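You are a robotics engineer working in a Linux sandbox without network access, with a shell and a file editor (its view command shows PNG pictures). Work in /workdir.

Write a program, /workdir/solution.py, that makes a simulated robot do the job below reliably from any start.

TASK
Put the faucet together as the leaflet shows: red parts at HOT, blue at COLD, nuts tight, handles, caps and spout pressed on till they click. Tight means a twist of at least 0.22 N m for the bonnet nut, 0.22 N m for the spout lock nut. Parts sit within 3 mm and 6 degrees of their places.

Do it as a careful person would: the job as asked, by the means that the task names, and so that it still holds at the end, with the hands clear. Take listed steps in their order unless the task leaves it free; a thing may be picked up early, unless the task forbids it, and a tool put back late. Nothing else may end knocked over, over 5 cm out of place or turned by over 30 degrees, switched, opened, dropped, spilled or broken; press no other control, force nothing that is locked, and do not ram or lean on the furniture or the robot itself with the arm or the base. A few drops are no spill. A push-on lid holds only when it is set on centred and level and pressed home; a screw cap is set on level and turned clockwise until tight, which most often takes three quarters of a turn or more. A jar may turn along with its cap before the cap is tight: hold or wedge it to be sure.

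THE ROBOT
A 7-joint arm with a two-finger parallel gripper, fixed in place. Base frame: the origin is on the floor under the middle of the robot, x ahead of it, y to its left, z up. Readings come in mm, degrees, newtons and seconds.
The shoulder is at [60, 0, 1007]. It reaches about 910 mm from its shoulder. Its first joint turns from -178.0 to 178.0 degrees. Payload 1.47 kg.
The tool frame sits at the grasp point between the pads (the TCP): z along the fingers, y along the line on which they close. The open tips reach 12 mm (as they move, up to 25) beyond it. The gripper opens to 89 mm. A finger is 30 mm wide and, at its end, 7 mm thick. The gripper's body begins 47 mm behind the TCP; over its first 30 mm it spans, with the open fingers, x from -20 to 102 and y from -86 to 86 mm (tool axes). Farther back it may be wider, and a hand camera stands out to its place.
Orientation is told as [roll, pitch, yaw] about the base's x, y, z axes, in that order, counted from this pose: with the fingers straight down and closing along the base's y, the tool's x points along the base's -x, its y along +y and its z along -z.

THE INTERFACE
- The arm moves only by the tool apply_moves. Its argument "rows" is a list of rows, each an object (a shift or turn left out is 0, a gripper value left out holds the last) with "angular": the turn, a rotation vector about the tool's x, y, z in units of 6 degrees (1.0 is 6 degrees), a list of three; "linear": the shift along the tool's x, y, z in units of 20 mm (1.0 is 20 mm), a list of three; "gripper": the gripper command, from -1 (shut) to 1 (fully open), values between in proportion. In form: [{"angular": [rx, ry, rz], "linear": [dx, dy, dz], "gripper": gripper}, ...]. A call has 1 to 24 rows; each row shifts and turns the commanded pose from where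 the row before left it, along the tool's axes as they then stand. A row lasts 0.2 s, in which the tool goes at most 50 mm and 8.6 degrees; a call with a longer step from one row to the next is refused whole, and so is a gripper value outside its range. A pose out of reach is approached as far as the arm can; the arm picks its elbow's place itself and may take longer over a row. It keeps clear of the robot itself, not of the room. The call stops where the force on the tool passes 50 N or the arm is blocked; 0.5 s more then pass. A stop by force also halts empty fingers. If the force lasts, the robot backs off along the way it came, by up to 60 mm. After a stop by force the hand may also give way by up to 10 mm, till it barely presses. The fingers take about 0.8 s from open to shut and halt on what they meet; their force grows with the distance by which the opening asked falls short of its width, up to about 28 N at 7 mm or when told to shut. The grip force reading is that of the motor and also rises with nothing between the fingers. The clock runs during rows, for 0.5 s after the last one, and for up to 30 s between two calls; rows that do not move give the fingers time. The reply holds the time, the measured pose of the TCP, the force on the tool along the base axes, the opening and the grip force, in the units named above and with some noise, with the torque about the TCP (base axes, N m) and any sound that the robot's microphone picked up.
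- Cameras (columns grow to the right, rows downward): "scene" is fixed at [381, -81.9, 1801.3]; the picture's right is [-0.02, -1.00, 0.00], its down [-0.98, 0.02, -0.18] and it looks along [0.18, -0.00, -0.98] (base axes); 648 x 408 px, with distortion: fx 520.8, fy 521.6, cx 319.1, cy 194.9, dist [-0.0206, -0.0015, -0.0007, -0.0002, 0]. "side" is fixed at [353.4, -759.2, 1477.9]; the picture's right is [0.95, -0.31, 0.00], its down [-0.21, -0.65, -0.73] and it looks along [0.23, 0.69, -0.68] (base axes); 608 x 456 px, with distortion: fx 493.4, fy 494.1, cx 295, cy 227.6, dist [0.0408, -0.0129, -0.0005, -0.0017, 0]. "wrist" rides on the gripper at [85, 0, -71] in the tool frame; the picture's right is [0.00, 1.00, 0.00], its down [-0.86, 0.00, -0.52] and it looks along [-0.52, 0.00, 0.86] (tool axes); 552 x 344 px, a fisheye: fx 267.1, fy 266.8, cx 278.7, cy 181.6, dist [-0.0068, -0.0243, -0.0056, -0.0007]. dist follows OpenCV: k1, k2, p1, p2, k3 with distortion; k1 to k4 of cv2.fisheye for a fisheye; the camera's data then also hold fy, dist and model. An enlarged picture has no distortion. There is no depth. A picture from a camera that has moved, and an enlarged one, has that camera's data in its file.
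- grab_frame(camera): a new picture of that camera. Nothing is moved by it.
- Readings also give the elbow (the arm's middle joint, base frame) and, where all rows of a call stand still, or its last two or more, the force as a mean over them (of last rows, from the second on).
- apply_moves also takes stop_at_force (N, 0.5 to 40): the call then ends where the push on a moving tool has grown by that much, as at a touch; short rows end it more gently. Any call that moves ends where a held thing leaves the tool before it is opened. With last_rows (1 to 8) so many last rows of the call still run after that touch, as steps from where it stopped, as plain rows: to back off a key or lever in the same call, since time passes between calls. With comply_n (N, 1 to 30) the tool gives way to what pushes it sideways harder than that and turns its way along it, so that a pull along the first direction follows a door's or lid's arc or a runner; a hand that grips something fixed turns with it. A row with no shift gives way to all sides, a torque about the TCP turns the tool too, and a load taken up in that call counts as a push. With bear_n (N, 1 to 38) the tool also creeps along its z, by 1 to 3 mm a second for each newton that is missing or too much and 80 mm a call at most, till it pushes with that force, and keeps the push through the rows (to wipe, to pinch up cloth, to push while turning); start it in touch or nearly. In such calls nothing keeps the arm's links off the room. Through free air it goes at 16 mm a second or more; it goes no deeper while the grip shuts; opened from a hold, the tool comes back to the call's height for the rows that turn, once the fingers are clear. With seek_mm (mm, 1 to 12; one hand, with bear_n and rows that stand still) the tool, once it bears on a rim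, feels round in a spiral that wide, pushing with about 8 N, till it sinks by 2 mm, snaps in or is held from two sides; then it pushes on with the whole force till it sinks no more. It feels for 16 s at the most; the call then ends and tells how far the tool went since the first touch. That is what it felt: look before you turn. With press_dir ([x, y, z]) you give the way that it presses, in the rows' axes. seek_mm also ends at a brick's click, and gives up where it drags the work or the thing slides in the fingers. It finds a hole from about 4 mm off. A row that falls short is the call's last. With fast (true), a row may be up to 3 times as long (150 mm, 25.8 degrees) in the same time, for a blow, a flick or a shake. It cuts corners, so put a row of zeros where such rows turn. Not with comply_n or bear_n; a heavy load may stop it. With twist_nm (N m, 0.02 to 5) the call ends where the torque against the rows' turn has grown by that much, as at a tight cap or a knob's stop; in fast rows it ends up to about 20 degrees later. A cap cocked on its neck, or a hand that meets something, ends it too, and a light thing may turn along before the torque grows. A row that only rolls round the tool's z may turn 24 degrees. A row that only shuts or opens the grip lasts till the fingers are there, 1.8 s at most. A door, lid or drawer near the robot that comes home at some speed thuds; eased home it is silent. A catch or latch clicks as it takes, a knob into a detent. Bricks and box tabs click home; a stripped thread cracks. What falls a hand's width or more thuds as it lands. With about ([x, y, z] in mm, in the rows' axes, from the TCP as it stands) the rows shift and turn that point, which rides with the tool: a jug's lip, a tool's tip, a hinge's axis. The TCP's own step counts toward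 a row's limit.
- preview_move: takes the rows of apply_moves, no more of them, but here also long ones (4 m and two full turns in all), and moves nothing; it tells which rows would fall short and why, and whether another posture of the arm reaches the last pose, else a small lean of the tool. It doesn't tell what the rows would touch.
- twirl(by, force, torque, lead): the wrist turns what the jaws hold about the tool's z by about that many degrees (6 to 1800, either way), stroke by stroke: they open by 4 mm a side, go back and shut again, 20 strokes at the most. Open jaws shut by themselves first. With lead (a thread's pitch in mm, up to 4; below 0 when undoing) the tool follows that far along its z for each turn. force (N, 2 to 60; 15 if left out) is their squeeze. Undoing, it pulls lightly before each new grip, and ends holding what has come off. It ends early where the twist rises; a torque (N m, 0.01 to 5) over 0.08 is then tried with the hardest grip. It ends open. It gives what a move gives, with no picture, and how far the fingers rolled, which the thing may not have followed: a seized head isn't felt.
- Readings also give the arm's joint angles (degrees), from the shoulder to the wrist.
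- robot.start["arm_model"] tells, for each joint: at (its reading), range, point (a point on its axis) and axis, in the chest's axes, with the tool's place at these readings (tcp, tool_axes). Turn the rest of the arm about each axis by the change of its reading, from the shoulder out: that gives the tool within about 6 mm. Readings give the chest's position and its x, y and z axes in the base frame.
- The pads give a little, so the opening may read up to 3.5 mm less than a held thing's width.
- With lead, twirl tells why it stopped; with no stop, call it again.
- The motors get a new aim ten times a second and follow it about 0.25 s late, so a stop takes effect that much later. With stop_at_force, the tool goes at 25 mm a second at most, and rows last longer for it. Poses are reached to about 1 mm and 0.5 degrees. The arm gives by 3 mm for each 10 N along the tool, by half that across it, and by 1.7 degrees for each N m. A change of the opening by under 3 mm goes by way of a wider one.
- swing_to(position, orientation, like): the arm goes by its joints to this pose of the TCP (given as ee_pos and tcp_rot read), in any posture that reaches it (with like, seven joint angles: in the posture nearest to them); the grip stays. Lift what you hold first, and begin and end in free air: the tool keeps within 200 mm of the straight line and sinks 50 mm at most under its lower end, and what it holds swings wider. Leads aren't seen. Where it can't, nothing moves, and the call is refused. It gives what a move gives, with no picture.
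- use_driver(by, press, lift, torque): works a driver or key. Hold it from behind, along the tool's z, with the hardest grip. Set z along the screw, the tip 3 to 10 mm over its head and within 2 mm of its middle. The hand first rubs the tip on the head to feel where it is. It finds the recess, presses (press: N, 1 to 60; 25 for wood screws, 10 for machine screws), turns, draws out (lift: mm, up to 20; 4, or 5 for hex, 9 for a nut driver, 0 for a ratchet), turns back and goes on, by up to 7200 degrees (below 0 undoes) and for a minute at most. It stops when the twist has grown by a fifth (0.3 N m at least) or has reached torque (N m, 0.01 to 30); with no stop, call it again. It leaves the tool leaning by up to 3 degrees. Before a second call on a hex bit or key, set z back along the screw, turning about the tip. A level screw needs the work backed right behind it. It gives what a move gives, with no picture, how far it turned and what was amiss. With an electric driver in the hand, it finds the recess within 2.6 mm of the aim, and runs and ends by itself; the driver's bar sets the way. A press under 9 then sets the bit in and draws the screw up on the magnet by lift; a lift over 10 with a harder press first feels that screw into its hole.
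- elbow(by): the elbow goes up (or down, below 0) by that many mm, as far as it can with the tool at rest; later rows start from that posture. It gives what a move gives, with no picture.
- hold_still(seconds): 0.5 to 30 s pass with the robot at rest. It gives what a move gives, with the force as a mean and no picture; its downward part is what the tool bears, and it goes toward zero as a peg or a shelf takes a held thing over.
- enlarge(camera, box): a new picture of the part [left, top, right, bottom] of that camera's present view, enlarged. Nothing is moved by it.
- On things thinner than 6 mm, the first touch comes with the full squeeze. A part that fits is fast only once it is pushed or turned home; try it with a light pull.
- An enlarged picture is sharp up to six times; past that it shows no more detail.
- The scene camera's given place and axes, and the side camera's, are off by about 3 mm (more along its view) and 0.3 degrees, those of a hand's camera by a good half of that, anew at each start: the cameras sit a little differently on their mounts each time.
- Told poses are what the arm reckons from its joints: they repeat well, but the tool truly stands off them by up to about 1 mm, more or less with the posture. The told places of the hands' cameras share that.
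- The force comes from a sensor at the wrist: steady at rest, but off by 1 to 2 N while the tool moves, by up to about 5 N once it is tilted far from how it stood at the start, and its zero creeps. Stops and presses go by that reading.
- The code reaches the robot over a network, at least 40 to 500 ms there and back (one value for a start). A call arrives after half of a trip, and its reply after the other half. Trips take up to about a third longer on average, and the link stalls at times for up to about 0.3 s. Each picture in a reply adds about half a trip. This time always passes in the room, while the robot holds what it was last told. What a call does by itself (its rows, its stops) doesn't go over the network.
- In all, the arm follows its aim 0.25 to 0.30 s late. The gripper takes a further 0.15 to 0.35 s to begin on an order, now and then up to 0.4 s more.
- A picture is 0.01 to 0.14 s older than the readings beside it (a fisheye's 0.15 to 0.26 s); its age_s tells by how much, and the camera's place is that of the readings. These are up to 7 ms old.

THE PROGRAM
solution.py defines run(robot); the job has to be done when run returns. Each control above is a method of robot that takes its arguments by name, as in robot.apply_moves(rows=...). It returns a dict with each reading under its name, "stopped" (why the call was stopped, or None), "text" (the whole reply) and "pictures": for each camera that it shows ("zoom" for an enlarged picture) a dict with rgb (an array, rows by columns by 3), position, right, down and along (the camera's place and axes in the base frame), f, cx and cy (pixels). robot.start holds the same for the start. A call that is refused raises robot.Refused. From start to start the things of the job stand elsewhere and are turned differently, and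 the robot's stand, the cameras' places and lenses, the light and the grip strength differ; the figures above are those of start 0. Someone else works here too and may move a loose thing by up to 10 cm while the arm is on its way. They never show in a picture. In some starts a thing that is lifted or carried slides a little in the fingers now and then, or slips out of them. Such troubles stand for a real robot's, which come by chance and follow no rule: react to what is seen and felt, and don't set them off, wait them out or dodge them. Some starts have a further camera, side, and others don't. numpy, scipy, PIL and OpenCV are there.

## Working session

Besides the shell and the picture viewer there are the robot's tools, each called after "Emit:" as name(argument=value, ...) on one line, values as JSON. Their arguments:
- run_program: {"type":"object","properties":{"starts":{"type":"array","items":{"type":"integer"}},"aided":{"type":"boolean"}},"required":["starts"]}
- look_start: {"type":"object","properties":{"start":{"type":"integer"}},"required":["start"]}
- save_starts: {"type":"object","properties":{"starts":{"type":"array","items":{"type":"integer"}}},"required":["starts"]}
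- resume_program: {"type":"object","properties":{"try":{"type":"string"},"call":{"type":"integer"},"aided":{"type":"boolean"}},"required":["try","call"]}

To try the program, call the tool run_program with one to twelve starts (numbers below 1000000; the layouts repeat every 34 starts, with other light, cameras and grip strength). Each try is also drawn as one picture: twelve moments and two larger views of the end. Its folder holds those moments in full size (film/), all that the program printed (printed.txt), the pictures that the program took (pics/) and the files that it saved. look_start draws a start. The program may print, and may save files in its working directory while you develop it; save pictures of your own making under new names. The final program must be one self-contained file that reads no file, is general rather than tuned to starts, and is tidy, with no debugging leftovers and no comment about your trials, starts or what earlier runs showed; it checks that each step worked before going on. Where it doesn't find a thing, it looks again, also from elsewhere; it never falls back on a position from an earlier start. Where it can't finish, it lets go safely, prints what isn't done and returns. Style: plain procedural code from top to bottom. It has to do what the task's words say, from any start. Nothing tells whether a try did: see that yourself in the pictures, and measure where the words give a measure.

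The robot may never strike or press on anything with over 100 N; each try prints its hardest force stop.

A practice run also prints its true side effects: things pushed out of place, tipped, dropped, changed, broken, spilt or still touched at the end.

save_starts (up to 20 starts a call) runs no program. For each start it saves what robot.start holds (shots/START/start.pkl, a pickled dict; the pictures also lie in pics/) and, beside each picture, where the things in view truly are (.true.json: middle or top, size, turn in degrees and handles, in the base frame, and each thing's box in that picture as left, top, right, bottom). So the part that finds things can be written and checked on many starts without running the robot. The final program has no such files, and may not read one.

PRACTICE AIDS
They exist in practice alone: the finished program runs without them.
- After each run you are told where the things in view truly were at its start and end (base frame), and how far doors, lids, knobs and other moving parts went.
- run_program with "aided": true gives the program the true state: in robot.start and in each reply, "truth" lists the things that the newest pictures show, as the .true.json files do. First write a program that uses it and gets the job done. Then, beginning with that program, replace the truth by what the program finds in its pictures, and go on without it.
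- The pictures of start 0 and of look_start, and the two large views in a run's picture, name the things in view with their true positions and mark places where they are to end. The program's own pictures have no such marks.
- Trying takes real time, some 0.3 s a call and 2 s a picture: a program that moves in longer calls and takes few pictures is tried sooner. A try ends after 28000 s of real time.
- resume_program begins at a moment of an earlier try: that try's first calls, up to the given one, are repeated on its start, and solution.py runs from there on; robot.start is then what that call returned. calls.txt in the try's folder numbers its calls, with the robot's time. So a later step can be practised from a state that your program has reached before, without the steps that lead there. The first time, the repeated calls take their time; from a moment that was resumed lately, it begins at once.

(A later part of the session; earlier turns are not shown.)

```bash
cd /workdir; cat src/c_see.py src/d_parts.py
```

```text
# ---------------------------------------------------------------- cameras

def view_of(picture, on_hand):
    """A picture with its camera in the deck's frame."""
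    eye = S.frame.T @ (picture["position"] - S.origin)
    axes = np.array([picture["right"], picture["down"], picture["along"]]) @ S.frame
    rgb = cv2.GaussianBlur(picture["rgb"].astype(np.float32), (0, 0), 0.8) * np.float32(S.balance if on_hand else 1)
    view = SimpleNamespace(
        rgb=rgb, eye=eye, axes=axes, hand=S.axes,
        focus=np.array([picture["f"], picture.get("fy", picture["f"])]), centre=np.array([picture["cx"], picture["cy"]]),
        model=picture.get("model"), dist=picture.get("dist"))
    return remounted(view, S.mount) if on_hand else view


def remounted(view, error):
    """A view of the hand's camera, shifted and turned by an error told in the tool's frame."""
    turn = Rotation.from_rotvec(view.hand @ error[3:6], degrees=True).as_matrix()
    return SimpleNamespace(**{**vars(view), "eye": view.eye + view.hand @ error[:3], "axes": view.axes @ turn.T})


def project(view, points):
    local = (points - view.eye) @ view.axes.T
    flat = local[..., :2] / np.maximum(local[..., 2:], 1e-3)
    radius = np.linalg.norm(flat, axis=-1, keepdims=True) + 1e-9
    if view.model == "fisheye":
        angle = np.arctan(radius)
        flat = flat / radius * angle * np.polyval([*view.dist[::-1], 1], angle ** 2)
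    elif view.model:
        flat = flat * np.polyval([view.dist[1], view.dist[0], 1], np.minimum(radius, 1.2) ** 2)
    return flat * view.focus + view.centre


def sample(image, pixels):
    """The image's values at these pixels, zero outside of it."""
    pixels = np.clip(pixels, -9, 9999).astype(np.float32)
    grid = pixels.reshape(-1, pixels.shape[-2], 2)
    return cv2.remap(image, grid, None, cv2.INTER_LINEAR).reshape(*pixels.shape[:-1], -1)


def in_picture(view, pixels):
    return ((pixels > 2) & (pixels < np.array(view.rgb.shape[1::-1]) - 3)).all(axis=-1)


def grab(camera):
    return view_of(S.robot.grab_frame(camera=camera)["pictures"][camera], camera == "wrist")


def zoom(points):
    """An enlarged picture of the hand's camera that shows these points."""
    pixels = project(S.lens, (np.asarray(points) - S.tcp) @ S.axes)
    low, high = pixels.min(axis=0), pixels.max(axis=0)
    size = np.array(S.lens.rgb.shape[1::-1])
    middle, half = np.clip((low + high) / 2, 30, size - 30), np.maximum((high - low) / 2 + 4, 30)
    box = np.r_[np.maximum(middle - half, 0), np.minimum(middle + half, size)]
    reply = S.robot.enlarge(camera="wrist", box=[int(side) for side in box])
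    return view_of(reply["pictures"]["zoom"], True)


def around(place, radius):
    """Points on the outline of a ball, as the hand's camera sees it."""
    return place + radius * np.vstack([S.axes @ S.lens.axes[:2].T @ [a, b] for a, b in ((1, 0), (-1, 0), (0, 1), (0, -1))])


def rays_to(eye, points):
    """Points on the first stretch of the way from each of these points to the camera."""
    return points[:, None] + np.linspace(5, 140, 46)[:, None] * unit(eye - points)[:, None]


def in_sight(eye, points, things):
    """Which points are not hidden by these solids."""
    return distances(rays_to(eye, points).reshape(-1, 3), things).reshape(len(points), -1).min(axis=1) > 1.5


def past_fingers(eye, points):
    """Which points are not hidden by the fingers."""
    x, y, z = np.moveaxis((rays_to(eye, points) - S.tcp) @ S.axes, -1, 0)
    aside = np.abs(y) - S.opening / 2
    return ~((np.abs(x) < 17) & (aside > -0.7) & (aside < 18) & (z < tip_reach(S.opening) + 2)).any(axis=1)


def look_at(place, distance, turn=0.0, slant=0.0, screens=None):
    """Brings the hand's camera to look at a place past any screens, `slant` off the vertical from the side `turn` if it can."""
    things, balls = solids(), hand_balls(WIDE_OPEN)
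    wanted = about("z", outward(place) + turn) @ about("y", slant) @ -UP
    options = []
    for side, lean in product(range(-120, 121, 20), range(-12, 63, 6)):
        axes = hand_axes(outward(place) + side, lean)
        sight = axes @ about("y", -18) @ UP
        pose = make_pose(place - distance * sight - axes @ S.lens.eye, outward(place) + side, lean)
        hidden = screens is not None and not in_sight(place - distance * sight, place[None], screens)[0]
        options.append((np.linalg.norm(sight - wanted) + abs(side - turn) / 600 + 2 * hidden, pose))
    for _, pose in sorted(options, key=lambda option: option[0]):
        if reachable(pose) and room(pose, balls, things) > 20 and plan_route(S.pose, pose, WIDE_OPEN):
            travel(pose, WIDE_OPEN)
            return
    raise Trouble("no place to look from")


# ---------------------------------------------------------------- fitting outlines to edges

def circle(centre, radius, start=0, end=360, count=36):
    """Points of a level circle, each with its tangent."""
    angles = np.radians(start + (end - start) * (np.arange(count) + 0.5) / count)
    spokes = np.c_[np.cos(angles), np.sin(angles), 0 * angles]
    return np.c_[centre + radius * spokes, np.cross(UP, spokes)]


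def line(start, end, count=10):
    points = np.linspace(start, end, count + 2)[1:-1]
    return np.c_[points, np.tile(unit(np.subtract(end, start)), (count, 1))]


def placed(outline, origin, axes):
    return np.c_[outline[:, :3] @ axes.T + origin, outline[:, 3:] @ axes.T]


def find_edges(view, outline, reach):
    """The strongest edges within `reach` of an outline: pixels, and normals in mm a pixel (zero if none)."""
    pixels = project(view, outline[:, :3])
    along = unit(project(view, outline[:, :3] + 0.1 * outline[:, 3:]) - pixels)
    normals = along[:, ::-1] * [1, -1]
    scale = view.focus[0] / np.mean((outline[:, :3] - view.eye) @ view.axes[2])
    half = int(np.clip(2 * reach * scale, 4, 120))
    offsets = np.arange(-half, half + 1) / 2
    probes = pixels[:, None] + offsets[:, None] * normals[:, None]
    colours = np.sqrt(sample(view.rgb, probes) * 255 + 200)
    slope = np.linalg.norm(colours[:, 2:] - colours[:, :-2], axis=2)
    best = (slope * (1 - 0.5 * np.abs(offsets[1:-1]) / offsets[-1])).argmax(axis=1)
    inner = np.clip(best, 1, slope.shape[1] - 2)
    before, peak, after = (slope[np.arange(len(best)), inner + step] for step in (-1, 0, 1))
    offset = offsets[inner + 1] + 0.25 * np.clip((before - after) / np.minimum(before - 2 * peak + after, -1e-6), -2, 2)
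    good = in_picture(view, probes).all(axis=1) & (peak > 2.5) & (best == inner)
    return pixels + offset[:, None] * normals, normals / scale * good[:, None]


def fit(model, start, reaches, spread):
    """Fits a model, which gives (view, outline) pairs for its values, to the pictures' edges.

    `spread` tells how far each value may be expected to be from its start. Gives the values
    and the share of the outlines' points that lie on an edge.
    """
    start = values = np.array(start, float)
    for reach in reaches:
        edges = [find_edges(view, outline, reach) for view, outline in model(values)]

        def misses(values):
            return np.concatenate([((project(view, outline[:, :3]) - pixels) * normals).sum(axis=1)
                                   for (view, outline), (pixels, normals) in zip(model(values), edges)])

        def costs(values):
            soft = reach / 5
            miss = misses(values) / soft
            return np.r_[np.sign(miss) * np.sqrt(np.log1p(miss ** 2)), 2 * (values - start) / spread]

        values = least_squares(costs, values, max_nfev=8).x
    pixel = np.concatenate([np.linalg.norm(normals, axis=1) for _, normals in edges])
    return values, np.mean((np.abs(misses(values)) < 0.3 + 0.9 * pixel) & (pixel > 0))


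def edge_field(view, place, blur):
    """The way the edges run at each pixel, as a doubled angle that weighs 1 on clear edges."""
    scale = view.focus[0] / ((place - view.eye) @ view.axes[2])
    colours = cv2.GaussianBlur(np.sqrt(view.rgb * 255 + 200), (0, 0), max(0.5 * blur * scale, 0.3))
    dy, dx = (slope * scale * blur for slope in np.gradient(colours, axis=(0, 1)))
    strength = (dx * dx + dy * dy).sum(axis=2) + 30
    field = np.dstack([(dy * dy - dx * dx).sum(axis=2), -2 * (dx * dy).sum(axis=2)]) / strength[..., None]
    return cv2.GaussianBlur(field.astype(np.float32), (0, 0), max(0.5 * blur * scale, 0.3))


def match(view, field, outline, shifts):
    """How well an outline lies on the edges for each of these shifts of it."""
    pixels = project(view, outline[:, :3])
    x, y = unit(project(view, outline[:, :3] + 0.1 * outline[:, 3:]) - pixels).T
    found = sample(field, project(view, shifts.reshape(-1, 1, 3) + outline[:, :3]))
    return (found * np.c_[x * x - y * y, 2 * x * y]).sum(axis=2).mean(axis=1).reshape(shifts.shape[:-1])


# ---------------------------------------------------------------- the deck

def shades(colours):
    """How red, blue and white colours are."""
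    red, green, blue = np.moveaxis(colours, -1, 0)
    total = red + green + blue + 30
    return (red - 1.5 * green) / total, (blue - red) / total, colours.min(axis=-1) / (colours.max(axis=-1) + 40)


def level_grid(xs, ys, height):
    x, y = np.meshgrid(xs, ys, indexing="ij")
    return np.stack([x, y, np.full(x.shape, height)], axis=-1)


def deck_top():
    """Points on the plain white of the deck."""
    return level_grid(np.linspace(-22, 46, 5), [-134, -60, -45, 45, 60, 134], DECK).reshape(-1, 3)


def spot_deck(view, middle, span):
    """The deck's place and turn from a red and a blue label on a white top, or None."""
    grid = level_grid(middle[0] + np.arange(-span, span, 2.0), middle[1] + np.arange(-span, span, 2.0), DECK)
    red, blue, _ = shades(sample(view.rgb, project(view, grid)))
    labels = []
    for mask in (red > 0.1, blue > 0.04):
        count, blobs, stats, _ = cv2.connectedComponentsWithStats(mask.astype(np.uint8))
        labels.append([grid[blobs == k].mean(axis=0) for k in range(1, count) if 20 < stats[k, 4] < 400])
    beside = level_grid(np.linspace(-30, 40, 5), [-175, -160, 160, 175], DECK).reshape(-1, 3)
    best, best_score = None, 0.12
    for hot, cold in product(*labels):
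        misfit = abs(np.linalg.norm(hot - cold) - 203)
        if misfit < 14:
            turn = bearing(hot - cold) - 90
            origin = (hot + cold) / 2 + about("z", turn) @ [35, 0, -DECK]
            on, off = (shades(sample(view.rgb, project(view, origin + points @ about("z", turn).T)))[2]
                       for points in (deck_top(), beside))
            score = np.percentile(on, 20) - np.median(off) - misfit / 200
            if score > best_score:
                best, best_score = (origin, turn), score
    return best


def deck_outline():
    corners = [(-39.8, -15), (-30, -15), (-30, 15), (-39.8, 15)]
    lines = [line([-41.8, -80, DECK], [-41.8, 80, DECK], 24), line([54.2, -140, DECK], [54.2, 140, DECK], 30),
             circle([*ROD_HOLE, DECK], 3.65, count=12), circle([*MIDDLE, 858], 6.55, count=16)]
    for _, y in (HOT, COLD):
        lines += [line([a[0], y + a[1], DECK], [b[0], y + b[1], DECK], 6) for a, b in zip(corners, corners[1:] + corners)]
        lines += [line([-42, 141.9 * np.sign(y), DECK], [54, 141.9 * np.sign(y), DECK], 14), circle([0, y, 822], 10.4, count=20)]
    return np.vstack(lines)


def search_deck():
    """Looks for the deck with the fixed cameras, and then with the hand's from several sides."""
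    fixed = [camera for camera in ("scene", "side") if camera in S.robot.start["pictures"]]
    for direction in (None, 0, 50, -50, 100, -100):
        if direction is not None:
            swing(make_pose(S.shoulder + about("z", direction) @ [330, 0, 130], direction, 40))
        for camera in fixed + ["wrist"]:
            found = spot_deck(grab(camera), S.shoulder + [200, 0, 0], 800)
            if found:
                return found
    raise Trouble("the deck was not found")


def measure_deck():
    """Finds the deck, makes it the frame, and learns how the hand's camera sits."""
    move_frame(*search_deck())
    centre = np.array([0, 0, DECK])
    swing(make_pose(np.array([-150, 0, 1080.0]), outward(centre), 10))
    outline, views = deck_outline(), []
    for turn, slant, distance in ((0, 0, 330), (-80, 20, 270), (80, 20, 270)):
        look_at(centre + [-25, 0, 0], distance, turn, slant)
        if not views:
            found = spot_deck(grab("wrist"), centre, 220)
            if not found:
                raise Trouble("the deck was not found again from near by")
            move_frame(*found)
        views.append(zoom(np.vstack([outline[:, :3] + shift for shift in ([9, 9, 0], [-9, -9, 0])])))

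    def model(values):
        deck = placed(outline, np.r_[values[6:8], 0], about("z", values[8]))
        return [(remounted(view, values), deck) for view in views]

    field, shifts = edge_field(views[0], centre, 1.5), level_grid(*[np.arange(-14, 15, 1.5)] * 2, 0)
    scores = {turn: match(views[0], field, placed(outline, 0, about("z", turn)), shifts) for turn in np.arange(-7, 7.1, 0.7)}
    turn = max(scores, key=lambda turn: scores[turn].max())
    start = np.r_[np.zeros(6), shifts.reshape(-1, 3)[scores[turn].argmax(), :2], turn]
    values, share = fit(model, start, (5, 3, 2, 1), np.array([2, 2, 2, 0.3, 0.3, 0.3, 9, 9, 3]))
    if share < 0.5:
        raise Trouble("the deck could not be measured")
    white = np.median(sample(views[0].rgb, project(views[0], deck_top())), axis=0)
    S.mount, S.balance = values[:6], white.mean() / white
    move_frame(values[6:8], values[8])


def begin(robot):
    S.robot, S.origin, S.frame, S.mount, S.balance = robot, np.zeros(3), np.eye(3), np.zeros(6), np.ones(3)
    S.loose, S.fitted, S.stands, S.rack_holes, S.way_out = [], [], [], np.zeros((0, 3)), []
    S.held, S.next_lean, S.clicked, S.off_centre, S.homes = None, None, False, [0.0], {}
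    note(robot.hold_still(seconds=0.5))
    S.lens = grab("wrist")
    S.lens.eye, S.lens.axes = (S.lens.eye - S.tcp) @ S.axes, S.lens.axes @ S.axes


# ---------------------------------------------------------------- the parts

def spout_curve(angles):
    """Points on the middle line of the spout's bend, from its foot; 0 is over the socket."""
    angles = np.radians(angles)
    return np.c_[45 * np.cos(angles) - 45, 0 * angles, 80 + 45 * np.sin(angles)]


def kind(drums, lines, rims, walls=(), limbs=(), period=None, *, grip, shade, rests, holds):
    """A kind of part; heights count from its foot.

    drums: (radius, bottom, top) of the cylinders that it is made of, and limbs: its tubes, as
    rows of balls. lines: (radius, height) of its bores and bands. rims: (radius, height, arc)
    of the circles that show best when it stands, the arc being 1 for the side near the camera,
    -1 for the far side and 0 for all round. walls: the cylinders whose sides show then.
    period: the turn after which it looks the same, if it is not round.
    grip: the width that the fingers close on, the lowest and highest that their tips may end,
    and the middle of the grip over the tips. rests: the (tilt, roll) in which it can lie if it
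    has fallen over. holds: the (width, height, distance from its axis) at which it is held then.
    """
    core = np.vstack([[0, 0, 0], [0, 0, drums[-1][2]], *[limb[:, :3] for limb in limbs]])
    radius = 28.5 if period == 90 else max(drums)[0]
    return SimpleNamespace(
        drums=drums, lines=lines, rims=rims, walls=walls, limbs=limbs, period=period, shade=shade, holds=holds,
        rests=[(0, 0), *rests], width=grip[0], low=grip[1], high=grip[2], rise=grip[3], radius=radius, length=core[:, 2].max(),
        middle=(core.min(axis=0) + core.max(axis=0)) / 2, size=np.hypot(np.hypot(*np.ptp(core, axis=0)[::2]) / 2, radius))


ARMS = [np.c_[np.outer([14, 16.5, 19, 21.5, 24], about("z", turn)[:, 0]) + 17.5 * UP, [3.3, 3.5, 4.0, 4.9, 5.4]]
        for turn in (0, 90, 180, 270)]
BEND = [np.c_[np.vstack([np.outer([68, 74], UP), spout_curve(np.linspace(0, 172, 31))]), [10] * 33]]
KINDS = {
    "ring": kind([(27, 0, 8)], [(14.85, 0), (14.85, 8)], [(14.85, 8, 0), (26.7, 7.8, -1), (26.75, 0.2, 1)],
                 grip=(54, 1, 4.6, 3), shade="dark", rests=[(90, 0)], holds=[(54, 4, 0)]),
    "cartridge": kind([(9, 0, 32), (4, 32, 62)], [(9, 6), (9, 24)],
                      [(8.7, 31.8, 0), (2.8, 62, 0), (8.75, 24, 1), (8.75, 6, 1)], [(4, 36, 60)],
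                      grip=(8, 36, 48, 11), shade="own", rests=[(90, 0)], holds=[(18, 22, 0), (18, 27, 0)]),
    "bonnet nut": kind([(17.6, 0, 22)], [(15.2, 0), (5, 22)], [(5, 21.8, 0), (17.6, 20.6, 0)],
                       grip=(35, 5, 13, 7), shade="gold", rests=[(90, 0), (180, 0)], holds=[(35, 11, 0), (35, 15, 0)]),
    "lock nut": kind([(17.6, 0, 12)], [(14.55, 0), (14.55, 12)], [(14.55, 12, 0), (17.6, 12, -1)],
                     grip=(35, 2, 7.5, 4), shade="pale", rests=[(90, 0)], holds=[(35, 7, 0)]),
    "bell": kind([(26, 0, 4), (22.25, 4, 35)], [(20, 0), (5.3, 35)], [(5.3, 35, 0), (22, 34.3, 0)],
                 grip=(44.5, 14, 24, 9), shade="pale", rests=[(97, 0), (180, 0)], holds=[(44.5, 23, 0), (44.5, 28, 0), (52, 2, 0)]),
    "collar": kind([(26, 0, 4), (22.25, 4, 22)], [(20, 0), (9.3, 22)], [(9.3, 22, 0), (22, 21.4, 0)],
                   grip=(44.5, 8, 14, 6), shade="pale", rests=[(102, 0), (180, 0)], holds=[(44.5, 18, 0), (52, 2, 0)]),
    "handle": kind([(11, 0, 26)], [(4.5, 0), (5.15, 26)], [(5.15, 26, 0), (10.5, 26, 0)], [], ARMS, 90,
                   grip=(43.2, 5, 8.5, 11), shade="pale", rests=[(55, 45), (180, 45)], holds=[(44, 17.5, 16.5), (44, 17.5, -16.5)]),
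    "cap": kind([(4.5, 0, 6), (8.8, 6, 14)], [], [(8.65, 12.85, -1), (8.75, 6, 1)],
                grip=(17.6, 6.8, 9.3, 3), shade="own", rests=[(54, 0), (90, 0), (180, 0)], holds=[(17.6, 10, 0), (17.6, 7.5, 0)]),
    "rod": kind([(3, 0, 110), (7.5, 110, 122)], [], [(7.1, 121.6, -1), (2.9, 1.2, 1), (7.35, 110.2, 1)],
                [(3, 3, 50), (3, 56, 100)], grip=(15, 103, 114, 8), shade="pale", rests=[(87.6, 0)], holds=[(15, 116, 0)]),
    "spout": kind([(14, 0, 61)], [(9, 0)], [(14, 0.2, 1), (14, 59.5, 1), (11, 64, 1)], [(14, 2, 58)], BEND, 360,
                  grip=(21, 0, 0, 0), shade="pale", rests=[(92, 90), (92, -90)], holds=[(28, 46, 0)]),
}

# The rims and walls of what the parts are put on; heights count from the deck.
MATES = {
    "valve": ([(10.4, 24, 0), (13.6, 23.8, -1)], []),
    "post": ([(6.55, 60, 0)], [(8.5, 36, 56)]),
    "stem": ([(2.8, 62, 0)], [(4, 46, 60)]),
    "hub": ([(5.15, 74, 0), (10.5, 74, 0)], []),
    "hole": ([(3.65, 0, 0)], []),
}

# (shade, radius, height) of circles on each kind of part; "own" is red or blue.
LOOKS = {
    "ring": [("dark", 18, 8), ("dark", 24, 8), ("lit", 3, 0)],
    "cartridge": [("own", 6.6, 32), ("metal", 1.2, 62)],
    "bonnet nut": [("gold", 11, 22), ("dark", 2.2, 22)],
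    "lock nut": [("pale", 16.2, 12), ("not pale", 4, 0)],
    "bell": [("pale", 9, 35), ("pale", 16, 35), ("dark", 2.2, 35)],
    "collar": [("pale", 15, 22), ("not pale", 6, 22)],
    "handle": [("pale", 7.8, 26)],
    "cap": [("own", 6, 14), ("own", 1.5, 14)],
}


def make_part(name, foot, turn=0.0, colour=None):
    """An upright part. It is sure till it is missed at its place; ground is the level that it rests on."""
    return SimpleNamespace(kind=name, colour=colour, foot=np.array(foot, float), axes=about("z", turn),
                           ground=foot[2], sure=True, fallen=False, score=0.6)


def moved(part, origin, axes):
    """The part as it is told in a frame in which its present frame has this origin and these axes."""
    return SimpleNamespace(**{**vars(part), "foot": origin + axes @ part.foot, "axes": axes @ part.axes})


def middle_of(part):
    return part.foot + part.axes @ KINDS[part.kind].middle


def limbs_of(part):
    balls = np.vstack([np.zeros((0, 4)), *[limb[::2] for limb in KINDS[part.kind].limbs]])
    return np.c_[part.foot + balls[:, :3] @ part.axes.T, balls[:, 3]]


def balls_of(part):
    """A part as balls [x, y, z, radius]."""
    points = np.vstack([circle([0, 0, height], radius - 3, count=int(radius / 3) ** 2 // 6 + 4)[:, :3]
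                        for radius, bottom, top in KINDS[part.kind].drums
                        for height in np.linspace(bottom + 3, top - 3, int((top - bottom) / 14) + 2)])
    return np.vstack([np.c_[part.foot + points @ part.axes.T, [3] * len(points)], limbs_of(part)])


def top_of(part):
    """The point over a part's middle that is as high as the part."""
    return np.r_[middle_of(part)[:2], (balls_of(part) @ [0, 0, 1, 1]).max()]


def underside(part):
    """The height of a part's lowest point."""
    x, y, z = part.axes[:, 2]
    rims = [part.foot[2] + height * z - radius * np.hypot(x, y) for radius, *ends in KINDS[part.kind].drums for height in ends]
    return min([*rims, *(limbs_of(part) @ [0, 0, 1, -1])])


def resting(name, colour, place, tilt, roll, turn):
    """A part that rests with its middle over a place on the ground, its top tilted the way of `turn`."""
    part = moved(make_part(name, np.zeros(3), roll, colour), 0, about("z", turn) @ about("y", tilt))
    part.foot, part.ground, part.fallen = place - [*middle_of(part)[:2], underside(part)], place[2], tilt > 0
    return part


def tube(points, radius, eye):
    """The two sides of a tube along these points as seen from `eye`, but for where it is seen end on."""
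    across = np.cross(unit(np.gradient(points, axis=0)), unit(points - eye))
    sides = [points + sign * unit(across) * np.reshape(radius, (-1, 1)) for sign in (1, -1)]
    return np.vstack([np.c_[side, unit(np.gradient(side, axis=0))][np.linalg.norm(across, axis=1) > 0.35] for side in sides])


def full_outline(part, eye):
    """All the edges that a part shows to a camera at `eye`, whichever way it is turned."""
    spec, eye = KINDS[part.kind], (eye - part.foot) @ part.axes
    circles = spec.lines + [(radius, height) for radius, *ends in spec.drums for height in ends
                            if not any(height in other[1:] and other[0] > radius for other in spec.drums)]
    lines = [circle([0, 0, height], radius - 0.15, count=int(1.6 * radius) + 8) for radius, height in circles]
    lines += [tube(np.linspace([0, 0, bottom + 1], [0, 0, top - 1], int((top - bottom) / 4) + 2), radius, eye)
              for radius, bottom, top in spec.drums]
    outline = np.vstack(lines + [tube(limb[:, :3], limb[:, 3], eye) for limb in spec.limbs])
    x, y, z = np.moveaxis(outline[:, None, :3] + np.geomspace(1, 50, 14)[:, None] * unit(eye - outline[:, None, :3]), -1, 0)
    hidden = [(np.hypot(x, y) < radius - 0.5) & (z > bottom + 0.3) & (z < top - 0.3) for radius, bottom, top in spec.drums]
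    return placed(outline[~np.any(hidden, axis=(0, 2))], part.foot, part.axes)


def outline_of(part, eye=None, held=False):
    """The best edges that a part shows to a camera at `eye`; without one, the rims that show from any side."""
    if part.fallen:
        return full_outline(part, eye)
    rims, walls = MATES.get(part.kind) or (KINDS[part.kind].rims, KINDS[part.kind].walls)
    if eye is None:
        lines = [circle([0, 0, height], radius, count=24) for radius, height, arc in rims if arc <= 0]
        return placed(np.vstack(lines), part.foot, part.axes)
    eye, held_spout = (eye - part.foot) @ part.axes, held and part.kind == "spout"
    lines = []
    for radius, height, arc in rims:
        middle, half = 0 if held_spout else bearing(eye) + 180 * (arc < 0), 80 if arc else 180
        if not (held_spout and height < 1 and eye[0] < 26):
            lines.append(circle([0, 0, height], radius, middle - half, middle + half, 20 if arc else 36))
    lines += [tube(np.linspace([0, 0, low], [0, 0, top], 8), radius, eye) for radius, low, top in walls]
    if part.kind in KINDS and not held_spout:
        lines += [tube(limb[:, :3], limb[:, 3], eye) for limb in KINDS[part.kind].limbs]
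    return placed(np.vstack(lines), part.foot, part.axes)
```

```bash
cd /workdir; cat src/da_find.py src/db_steps.py
```

```text
# ---------------------------------------------------------------- finding the parts

def shade_masks(view):
    red, green, blue = np.moveaxis(view.rgb, -1, 0)
    total = red + green + blue + 30
    light = view.rgb.mean(axis=2) / np.percentile(view.rgb.mean(axis=2), 80)
    pale = (np.ptp(view.rgb, axis=2) < 0.1 * total) & (light > 0.25)
    masks = {"dark": light < 0.4, "lit": light > 0.35, "pale": pale, "not pale": ~pale,
             "gold": green - blue > 0.165 * total, "metal": pale | (green - blue > 0.12 * total),
             "red": (red - 1.5 * green > 0.18 * total) & (green - blue < 0.13 * total), "blue": blue - red > 0.1 * total}
    return {shade: mask.astype(np.float32) for shade, mask in masks.items()}


def nudged(part, shift, turn, pivot):
    """The part turned by a rotation vector about a pivot, and shifted."""
    rotation = Rotation.from_rotvec(turn, degrees=True).as_matrix()
    return moved(part, pivot + shift - rotation @ pivot, rotation)


def refine(part, pairs, spread=None, reaches=(2.5, 1.2), axes=np.eye(3), pivot=None):
    """The part, moved so that its outlines fit their views, and how well they fit.

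    `spread` tells how far it may be off along and about the axes; without it, the part rests on a level.
    """
    spread = np.array(spread or (6, 6, 0, 0, 0, 15 if KINDS[part.kind].period or part.fallen else 0))
    freedom = np.eye(6)[spread > 0]
    own = [(view, placed(outline, -part.foot @ part.axes, part.axes.T)) for view, outline in pairs]

    def fitted(values):
        shift, turn = (values @ freedom).reshape(2, 3) @ axes.T
        return nudged(part, shift, turn, part.foot if pivot is None else pivot)

    def model(values):
        there = fitted(values)
        return [(view, placed(outline, there.foot, there.axes)) for view, outline in own]

    values, share = fit(model, np.zeros(len(freedom)), reaches, freedom @ spread)
    return fitted(values), share


def fit_score(part, view, field):
    return match(view, field, outline_of(part, view.eye), np.zeros((1, 3)))[0]


def spot(view, feet, names):
    """The parts of these kinds that seem to stand at some of these places; each has a score."""
    masks, field = shade_masks(view), edge_field(view, feet.mean(axis=0), 1.2)
    found = []
    for name in names:
        for colour in ("red", "blue") if LOOKS[name][0][0] == "own" else (None,):
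            places = feet
            for shade, radius, height in LOOKS[name]:
                if len(places):
                    probes = places[:, None] + circle([0, 0, height], radius, count=8)[:, :3]
                    share = sample(masks[shade.replace("own", str(colour))], project(view, probes)).mean(axis=(1, 2))
                    places = places[share > (0.45 if name == "cartridge" else 0.7)]
            if not len(places):
                continue
            places, middle = places[:30000], places.mean(axis=0)
            scores = match(view, field, outline_of(make_part(name, middle)), places - middle)
            for _ in range(5):
                if scores.max() < 0.3:
                    break
                foot = places[scores.argmax()]
                scores[np.linalg.norm(places - foot, axis=1) < 15] = 0
                options = [make_part(name, foot, turn, colour) for turn in (range(0, 90, 5) if name == "handle" else [0])]
                part = max(options, key=lambda option: fit_score(option, view, field))
                part, share = refine(part, [(view, outline_of(part, view.eye))])
                part.score = (share + fit_score(part, view, field)) / 2
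                found.append(part)
    return found


def best_rests(name, colour, places, rest, looks, count):
    """The poses of a rest that match the edges best, over these places and all turns; looks are (view, field)."""
    spec, middle, options = KINDS[name], places.mean(axis=0), []
    turns = np.arange(0, 360, min(200 / spec.size, 9))
    for turn in turns if rest[0] % 180 else turns[turns < (spec.period or 1)]:
        part = resting(name, colour, middle, *rest, turn)
        scores = np.mean([match(view, field, full_outline(part, view.eye)[::2], places - middle) for view, field in looks], axis=0)
        options.append((scores.max(), turn, places[scores.argmax()]))
    found = []
    while options and len(found) < count:
        score, turn, place = max(options, key=lambda option: option[0])
        options = [option for option in options if abs(wrap(option[1] - turn)) > 25]
        found.append(resting(name, colour, place, *rest, turn))
        found[-1].score = score
    return found


def shade_of(view, name, colour):
    return shade_masks(view)[KINDS[name].shade.replace("own", str(colour))]


def spot_fallen(view, places, name, colour):
    """The parts of a kind that seem to lie at some of these places; each has a score."""
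    spec, mask, found = KINDS[name], shade_of(view, name, colour), []
    looks = [(view, edge_field(view, places.mean(axis=0), 1.5 if name in LOOKS else 2.2))]
    if name not in LOOKS:
        places = places[(places[:, :2] % 4 < 2).all(axis=1)]
    for rest in spec.rests[1:]:
        height = middle_of(resting(name, colour, np.zeros(3), *rest, 0))[2]
        probes = np.vstack([circle([0, 0, height], radius, count=12)[:, :3] for radius in (1.5, 4, 7, 0.58 * spec.size)])
        likely = places[sample(mask, project(view, places[:, None] + probes)).mean(axis=(1, 2)) > 0.06]
        tiles = likely[:, 0] // 90 + 100 * (likely[:, 1] // 90) + 1e4 * likely[:, 2]
        for tile in np.unique(tiles):
            found += best_rests(name, colour, likely[tiles == tile], rest, looks, 1)
    found = sorted(found, key=lambda part: -part.score)[:4]
    for part in found:
        seen, share = refine(part, [(view, full_outline(part, view.eye))], pivot=middle_of(part))
        part.foot, part.axes, part.score = seen.foot, seen.axes, (share + fit_score(seen, *looks[0])) / 2
    return found


def identify(find, wanted):
    """Looks at a find from three sides; gives the one of the wanted parts that it is, as it lies, or None."""
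    middle, size, looks = middle_of(find), KINDS[find.kind].size, []
    screens, options = solids([find], over=find.ground + 5), []
    for turn in (-100, 0, 100):
        look_at(middle, 185 + size, turn, 30, screens)
        view = zoom(around(middle, size + 22))
        looks.append((view, edge_field(view, middle, 1.2)))
    places = table_places(middle, 15, 1.5, find.ground)

    def showing(part):
        outlines = [(view, full_outline(part, view.eye)) for view, _ in looks]
        return [(view, outline[in_sight(view.eye, outline[:, :3], screens) | (np.arange(len(outline)) % 8 == 0)])
                for view, outline in outlines]

    for name, colour in [item for item in wanted if item[0] == find.kind or item[0] in LOOKS]:
        for rest in KINDS[name].rests:
            for part in best_rests(name, colour, places, rest, looks, 2):
                for spread, reaches in (((4, 4, 4, 8, 8, 8), (4, 2.5)), ((3, 3, 3, 6, 6, 6), (2.5, 1.2))):
                    part, share = refine(part, showing(part), spread, reaches, pivot=middle_of(part))
                pairs = showing(part)
                lies_on = np.mean([match(view, field, outline, np.zeros((1, 3))) for (view, outline), (_, field) in zip(pairs, looks)])
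                shaded = np.mean([sample(shade_of(view, name, colour), project(view, balls_of(part)[:, :3])).mean() for view, _ in looks])
                part.score = (share + lies_on) / 2 * (shaded > 0.08)
                options.append(part)
    part = max(options, key=lambda option: option.score)
    part.foot[2] += max(part.ground - underside(part), 0)
    if not part.fallen and underside(part) < part.ground + 2:
        part.foot[2], part.axes = part.ground, about("z", bearing(part.axes[:, 0]))
    return part if part.score > 0.5 else None


def table_places(middle, span, step=2.0, height=TABLE):
    feet = level_grid(*[np.arange(-span, span, step) + at for at in middle[:2]], height).reshape(-1, 3)
    return feet[(feet[:, 0] > -290) & (feet[:, 0] < 250) & (np.abs(feet[:, 1]) < 350)]


def free_places(middle, span):
    """Places about a middle at which no known thing stands: on the table, on the deck and in the rack."""
    on_deck = level_grid(np.arange(-42, 55, 2.0), np.arange(-142, 143, 2.0), DECK).reshape(-1, 3)
    feet = np.vstack([table_places(middle, span), on_deck])
    feet = np.vstack([feet[distances(feet + 6 * UP, solids()) > 5], S.rack_holes])
    return feet[np.abs(feet - middle)[:, :2].max(axis=1) < span]


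def stand_outlines(part, eye):
    """The edges of the lift rod and of its rack, or of the spout and of its peg."""
    if part.kind == "spout":
        lines = tube(spout_curve(np.linspace(20, 160, 24)), 10, (eye - part.foot) @ part.axes), circle([0, 0, 0], 23.9, -125, 125, 40)
    else:
        corners = np.array([(18.5, -22, 18), (-128, -22, 18), (-128, 22, 18), (18.5, 22, 18)])
        rack = [line(a, b) for a, b in zip(corners, corners[1:])] + [circle([x, 0, 18], 9.3, count=20) for x in (-50, -105)]
        lines = circle([0, 0, 122], 6.7, count=30), np.vstack(rack)
    return [placed(outline, part.foot, part.axes) for outline in lines]


def find_stands(sights):
    """Finds the lift rod in its rack and the spout on its peg."""
    found = []
    for name, height in (("rod", 744), ("spout", 748)):
        options = []
        for middle, view in sights:
            feet, part = table_places(middle, 140, 2.0, height), make_part(name, [*middle[:2], height])
            field = edge_field(view, middle, 1.5)
            scores = np.min([match(view, field, outline, feet - part.foot) for outline in stand_outlines(part, view.eye)], axis=0)
            options.append((scores.max(), feet[scores.argmax()], view))
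        score, foot, view = max(options, key=lambda option: option[0])
        if score < 0.54:
            return False
        part = make_part(name, foot)
        found.append(refine(part, [(view, np.vstack(stand_outlines(part, view.eye)))])[0])
    rod, spout = found
    x, y, _ = rod.foot
    S.stands = [block(x - 130, x + 19, y - 22.5, y + 22.5, 763), block(x - 17, x + 18, y - 17, y + 17, 791),
                column(spout.foot, 24, 748), column(spout.foot, 9, 771)]
    S.rack_holes, S.loose = rod.foot + [[-50, 0, 0], [-105, 0, 0]], found
    S.homes = {part.kind: part.foot for part in found}
    return True


def missing():
    """The kind and colour of each part that is neither fitted nor found."""
    wanted = Counter((step.kind, step.colour) for step in STEPS[len(S.fitted):])
    return sorted(wanted - Counter((part.kind, part.colour) for part in S.loose))


def at_home(part):
    """Whether a part is the lift rod in its rack or the spout on its peg."""
    return np.linalg.norm(part.foot - S.homes.get(part.kind, 0)) < 6


def still_there(part, sights):
    """Whether a part that was found before is seen as it was."""
    for middle, view in sights:
        if np.linalg.norm(part.foot - middle) < 230 and in_picture(view, project(view, part.foot)):
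            seen, share = refine(part, [(view, outline_of(part, view.eye))])
            if share > 0.65 and np.linalg.norm(seen.foot - part.foot) < 3.5:
                return True
    return False


def take_in(finds, trusted, passed_over):
    """Adds the best finds to the loose parts: as they are if they are trusted, else as a close look shows them."""
    def apart(find, other):
        return np.linalg.norm((middle_of(find) - middle_of(other))[:2]) > KINDS[find.kind].radius + KINDS[other.kind].radius - 9

    for find in sorted(finds, key=lambda find: -find.score):
        others = passed_over + [part for part in S.loose if part.kind in LOOKS]
        if find.score > (0.4 if find.fallen else 0.55) and (find.kind, find.colour) in missing() \
                and len(passed_over) < 8 and all(apart(find, other) for other in others):
            part = find if trusted else identify(find, missing())
            (S.loose if part else passed_over).append(part or find)


def survey():
    """Looks the table over from above till all the parts are found, also from other sides and as fallen over."""
    rounds = (((60, 250), (-150, 215), (-150, 0), (-150, -215), (50, -250)),
              ((170, -280), (-60, -270), (-220, -110), (-40, 0), (-220, 110), (-60, 270), (170, 280)))
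    before, sights = S.loose, []
    for middles in rounds:
        for x, y in middles:
            middle = np.array([x, y, TABLE + 20])
            look_at(middle, 350)
            sights.append((middle, zoom(around(middle, 150))))
        if not (S.stands or find_stands(sights)):
            continue
        if before and middles is rounds[0]:
            S.loose = [part for part in before if part.sure and (at_home(part) or still_there(part, sights))]
        names, passed_over = sorted({name for name, _ in missing() if name in LOOKS}), []
        take_in([find for middle, view in sights for find in spot(view, free_places(middle, 190), names)], not before, passed_over)
        if before or middles is rounds[1]:
            finds = [find for item in missing() for middle, view in sights for find in spot_fallen(view, free_places(middle, 190), *item)]
            take_in(finds + before + [make_part(name, foot) for name, foot in S.homes.items()], False, passed_over)
        if not missing():
            return
        sights = []
    if not S.stands:
        raise Trouble("the lift rod or the spout was not found")
# ---------------------------------------------------------------- the leaflet

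def step(name, place, mate, entry, seat, colour=None, tight=None, clicks=False):
    """A part's way onto its mate; heights are those of its foot.

    entry: where it first meets its mate. seat: where it comes to rest. tight: where a nut
    ends when it is screwed home.
    """
    return SimpleNamespace(kind=name, colour=colour, place=place, mate=mate, entry=entry, seat=seat, tight=tight,
                           top=DECK + MATES[mate][0][0][1] if mate else entry, end=tight or seat, clicks=clicks,
                           title=" ".join(filter(None, (colour, name, PLACE_NAMES.get(place)))))


PLACE_NAMES = {HOT: "at HOT", COLD: "at COLD", MIDDLE: "on the middle post", ROD_HOLE: "in its hole"}
STEPS = [
    step("ring", HOT, "valve", 822, DECK),
    step("ring", MIDDLE, "post", 822, DECK),
    step("ring", COLD, "valve", 822, DECK),
    step("cartridge", HOT, "valve", 822, DECK, "red"),
    step("cartridge", COLD, "valve", 822, DECK, "blue"),
    step("bonnet nut", HOT, "stem", 842, 816.8, tight=812),
    step("bonnet nut", COLD, "stem", 842, 816.8, tight=812),
    step("lock nut", MIDDLE, "post", 822, 815, tight=806),
    step("bell", HOT, "stem", 835, 806),
    step("bell", COLD, "stem", 835, 806),
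    step("collar", MIDDLE, "post", 840, 806),
    step("handle", HOT, "stem", 860, 846, clicks=True),
    step("handle", COLD, "stem", 860, 846, clicks=True),
    step("cap", HOT, "hub", 872, 867, "red", clicks=True),
    step("cap", COLD, "hub", 872, 867, "blue", clicks=True),
    step("rod", ROD_HOLE, "hole", DECK, 752),
    step("spout", MIDDLE, "post", 858, 828, clicks=True),
]
```

```bash
cd /workdir; cat src/e_grasp.py src/g_run.py
```

```text
# ---------------------------------------------------------------- choosing a grasp

def facing(part):
    """The way that a fallen part's top points; that of its own x if it stands, or stands on its head."""
    return bearing(part.axes[:, 2 if part.fallen and part.axes[2, 2] > -0.95 else 0])


def grasp_pose(part, way):
    """The pose in which the fingers hold a part in this way; or None.

    The way tells the hand's heading from the part's own, its lean and how far off the pads'
    middle the part is. For an upright part it tells how high over its foot the finger tips
    end, and for a fallen one the hold and how deep between the fingers that lies.
    """
    spec, heading = KINDS[part.kind], facing(part) + way.turn
    axes, aside = hand_axes(heading, way.lean), np.median(S.off_centre)
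    if part.fallen:
        touch = part.foot + way.height * part.axes[:, 2] + way.offset * np.cross(axes[:, 1], part.axes[:, 2])
        return make_pose(touch - axes @ [way.side, aside, tip_reach(way.width) - way.depth], heading, way.lean)
    if part.kind == "spout":
        touch = part.foot + part.axes @ spout_curve([20 + way.lean])[0]
        return make_pose(touch - axes @ [0, aside, tip_reach(way.width) - 16], heading, way.lean)
    edge = way.side - spec.rise * np.tan(np.radians(way.lean))
    height = way.low + (16 + edge * np.sign(way.lean)) * abs(np.sin(np.radians(way.lean)))
    if height > spec.high or abs(edge) > 11:
        return None
    return make_pose(part.foot + height * UP - axes @ [edge, aside, tip_reach(way.width)], heading, way.lean)


def ways_to_hold(part, for_seat, fine):
    """The ways to hold an upright part; each has its cost."""
    spec = KINDS[part.kind]
    turns, sides = np.arange(0, 360, 7.5 if fine else 15), (0, -5, 5, -9, 9) if fine else (0, -8, 8)
    leans = range(-30, 56, 6) if fine else (0, 12, -12, 22, -22, 32, 42, 52)
    if part.kind == "handle":
        turns, sides, leans = range(45, 405, 90 if for_seat else 45), (0,), range(-24, 25 if for_seat else 49, 6)
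    if part.kind == "spout":
        turns, sides, leans = (0,), (0,), range(24, 56, 6)
    low = 1.5 if part.kind in ("handle", "cap") and not for_seat else spec.low
    for turn, lean, side in product(turns, leans, sides):
        width = 56 if part.kind == "handle" and turn % 90 == 0 else spec.width
        yield SimpleNamespace(turn=turn, lean=lean, side=side, width=width, span=width, low=low,
                              next_lean=None, cost=abs(lean) / 4 + abs(side) / 2)


def hand_depth(lean, width):
    """How far under the TCP the hand needs room."""
    balls = hand_balls(width)
    return (1.3 * balls[:, 3] - balls[:, :3] @ hand_axes(0, lean)[2]).max() + 1


def fits_hand(held, width):
    """Whether the fingers close on a held part with nothing else of it touching the hand."""
    balls, model = hand_balls(width + 4), make_part(held.kind, [-300, 0, TABLE])
    points = (balls[:, :3] - held.foot) @ held.axes + model.foot
    return (distances(points, np.float32(solids_of(model))) - balls[:, 3]).min() > 0.3


def next_leans(part, held, way):
    """The leans, each with its cost, in which a fallen part held in this way can be set down no more tilted than it is."""
    tilt = wrap(upright_lean(held) - way.lean)
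    yield way.lean, abs(tilt) + 15 + abs(way.lean) / 3
    rests = [rest for rest, _ in KINDS[part.kind].rests if rest < abs(tilt) - 20 and part.kind in LOOKS]
    for rest, short, whole in product(rests, (0, 9, 18, 30), (tilt, tilt - 360 * np.sign(tilt))):
        lean = way.lean + whole - np.sign(whole) * (rest + short)
        if -40 <= lean <= 62 and short <= 18 + rest / 4:
            drop = max(underside(moved(held, 0, hand_axes(0, lean))) + hand_depth(lean, way.width), 0)
            if drop < 9:
                yield lean, rest + 0.7 * short + 2.5 * drop + max(abs(lean), abs(way.lean)) / 8


def ways_to_right(part, for_seat):
    """The ways to hold a fallen part: to stand it on its seat, or else to set it down less tilted or turned to the side."""
    spec, on_head, ways = KINDS[part.kind], part.axes[2, 2] < -0.95, []
    turns = (0, 180) if not on_head else (45,) if spec.period else (0,)
    spins = (0,) if not on_head else range(0, 360, spec.period or 20)
    for (width, height, offset), turn, lean in product(spec.holds, turns, range(-39, 63, 5)):
        depth_needed = hand_depth(lean, width)
        for side, depth in product((0, -6, 6, -11, 11), (4, 7, 11, 16, 21)):
            way = SimpleNamespace(turn=turn, lean=lean, side=side, depth=depth, width=width, height=height, offset=offset,
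                                  span=2 * spec.radius)
            pose = grasp_pose(part, way)
            held = in_hand(part, pose)
            if pose[2] - depth_needed < part.ground or not fits_hand(held, width):
                continue
            if not for_seat:
                next_lean, cost = min(next_leans(part, held, way), key=lambda option: option[1])
            elif -40 <= upright_lean(held) <= 62:
                next_lean, cost = None, abs(lean) / 8 + abs(upright_lean(held)) / 6
            else:
                continue
            cost += abs(side) / 3 + 40 / depth
            ways += [SimpleNamespace(**{**vars(way), "turn": turn + spin}, next_lean=next_lean, cost=cost) for spin in spins]
    return ways


def in_hand(part, pose):
    """The part in the tool's frame, for the hand at a pose."""
    axes = hand_axes(*pose[3:])
    return moved(part, -axes.T @ pose[:3], axes.T)


def upright_lean(held):
    """The lean in which the hand has a held part upright."""
    return np.degrees(np.arctan2(held.axes[0, 2], -held.axes[2, 2]))


def holding_pose(held, foot, heading):
    """The pose that stands a held part upright with its foot at a place."""
    return make_pose(foot - hand_axes(heading, upright_lean(held)) @ held.foot, heading, upright_lean(held))


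def is_roomy(pose):
    """Whether a pose low over the table keeps the wrist well away from the robot."""
    return np.hypot(*(pose[:3] - 247 * hand_axes(*pose[3:])[:, 2] - S.shoulder)[:2]) > 290


def lane_is_free(pose, lane, balls, things, gap):
    """Whether the hand keeps a gap on its way from a pose along a lane, whose end must be well clear."""
    return reachable(pose) and reachable(shifted(pose, lane)) and all(
        room(shifted(pose, share * lane), balls, things) > gap + 8 * (share == 1) for share in (0, 1, 0.15, 0.3, 0.5, 0.75))


def grasps(part, for_seat):
    """The ways to take a part that have room, the better ones first; each has its lane and its opening."""
    things = solids([part], over=part.ground + 1)
    rise = 60 if part.fallen else {"spout": 48, "rod": 68}.get(part.kind, max(68 - KINDS[part.kind].low, 40))
    ways = ways_to_right(part, for_seat) if part.fallen else None
    for slack, gap, trim in ((14, 5, 0), (8, 1.5, 0), (6, 0.8, 4))[int(part.fallen):]:
        options = [(way, grasp_pose(part, way)) for way in (ways if part.fallen else ways_to_hold(part, for_seat, trim > 0))]
        options = [(way, pose) for way, pose in options if pose is not None and reachable(pose) and (is_roomy(pose) or not part.fallen)]
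        options.sort(key=lambda option: option[0].cost + abs(option[1][3] - outward(option[1])) / 100 + abs(option[1][3] - S.pose[3]) / 300)
        hands = {span: hand_balls(span + slack, trim) for span in {way.span for way, _ in options}}
        for way, pose in options:
            balls, along = hands[way.span], hand_axes(*pose[3:])[:, 2]
            if room(pose, balls, things) < gap:
                continue
            lanes = [(rise * UP, balls)]
            if way.lean and part.kind in LOOKS:
                lanes.append((along * rise / along[2], np.vstack([balls, balls_of(in_hand(part, pose))])))
            for lane, bulk in lanes:
                if lane_is_free(pose, lane, bulk, things, gap):
                    yield SimpleNamespace(**vars(way), pose=pose, lane=lane, opening=way.span + slack)
                    break


def seat_heading(held, width, foot, rise, liked):
    """The heading, near the liked one from outward, in which the hand can lower a held part onto a place; or None."""
    period, things = KINDS[held.kind].period, solids(over=foot[2] + 1)
    headings = outward(foot) + liked + np.arange(0, 360, 15)
    if period:
        headings = np.arange(0, 360, period) - bearing(hand_axes(0, upright_lean(held)) @ held.axes[:, 0])
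    poses = sorted((holding_pose(held, foot, heading) for heading in headings),
                   key=lambda pose: abs(pose[3] - outward(pose) - liked))
    for gap, trim in ((2.5, 0), (0.5, 4)):
        balls = hand_balls(width + 8 - trim, trim)
        for pose in poses:
            if lane_is_free(pose, rise * UP, balls, things, gap):
                return pose[3]
    return None


def seat_of(step):
    """Where the foot of a step's part comes to rest, and how far over that it is clear of its mate."""
    return np.r_[step.place, step.seat], step.top + 14 - step.seat


def choose_grasp(part, step=None):
    """A grasp that the hand can get to, and that will also do for a step's seat if one is given; or None."""
    if step and part.fallen and part.kind in LOOKS:
        return None
    will_seat, blocked = {}, 0
    for grasp in grasps(part, for_seat=step is not None):
        if step:
            key = grasp.lean, grasp.side, part.fallen and grasp.turn
            if key not in will_seat:
                will_seat[key] = seat_heading(in_hand(part, grasp.pose), grasp.width, *seat_of(step), 0) is not None
            if not will_seat[key]:
                continue
        if plan_route(S.pose, shifted(grasp.pose, grasp.lane), grasp.opening):
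            return grasp
        blocked += 1
        if blocked > 8:
            break
    return None
# ---------------------------------------------------------------- the job

def persist(title, action, recover, tries):
    """Does an action, recovering and trying again where it goes wrong; True if it worked."""
    for tried in range(tries):
        try:
            if tried:
                recover()
            action()
            return True
        except (Trouble, S.robot.Refused) as trouble:
            print(f"{title}: {trouble}")
    return False


def leave():
    """Lets go of what the hand holds, on something that bears it, and takes the hand clear."""
    if S.held or S.way_out:
        back_off()
    if S.held and S.held.kind in S.homes:
        x, y, z = S.homes[S.held.kind]
        if persist("putting it back", lambda: put_on(step(S.held.kind, (x, y), None, 771 if z > 746 else 791, z)), back_off, 1):
            let_go(45)
    if S.held:
        set_down()
    right_posture()
    travel(home(), WIDE_OPEN)


def run(robot):
    begin(robot)
    if persist("finding the deck", measure_deck, lambda: None, 3) and persist("finding the parts", survey, back_off, 2):
        for step in STEPS:
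            S.secured = False
            if not persist(step.title, lambda: install(step), lambda: (back_off(), take_stock(step)), 6):
                break
        persist("taking the hand clear", leave, back_off, 3)
    left = [step.title for step in STEPS[len(S.fitted):]]
    print("Not done: " + "; ".join(left) if left else "The faucet is put together.")
```

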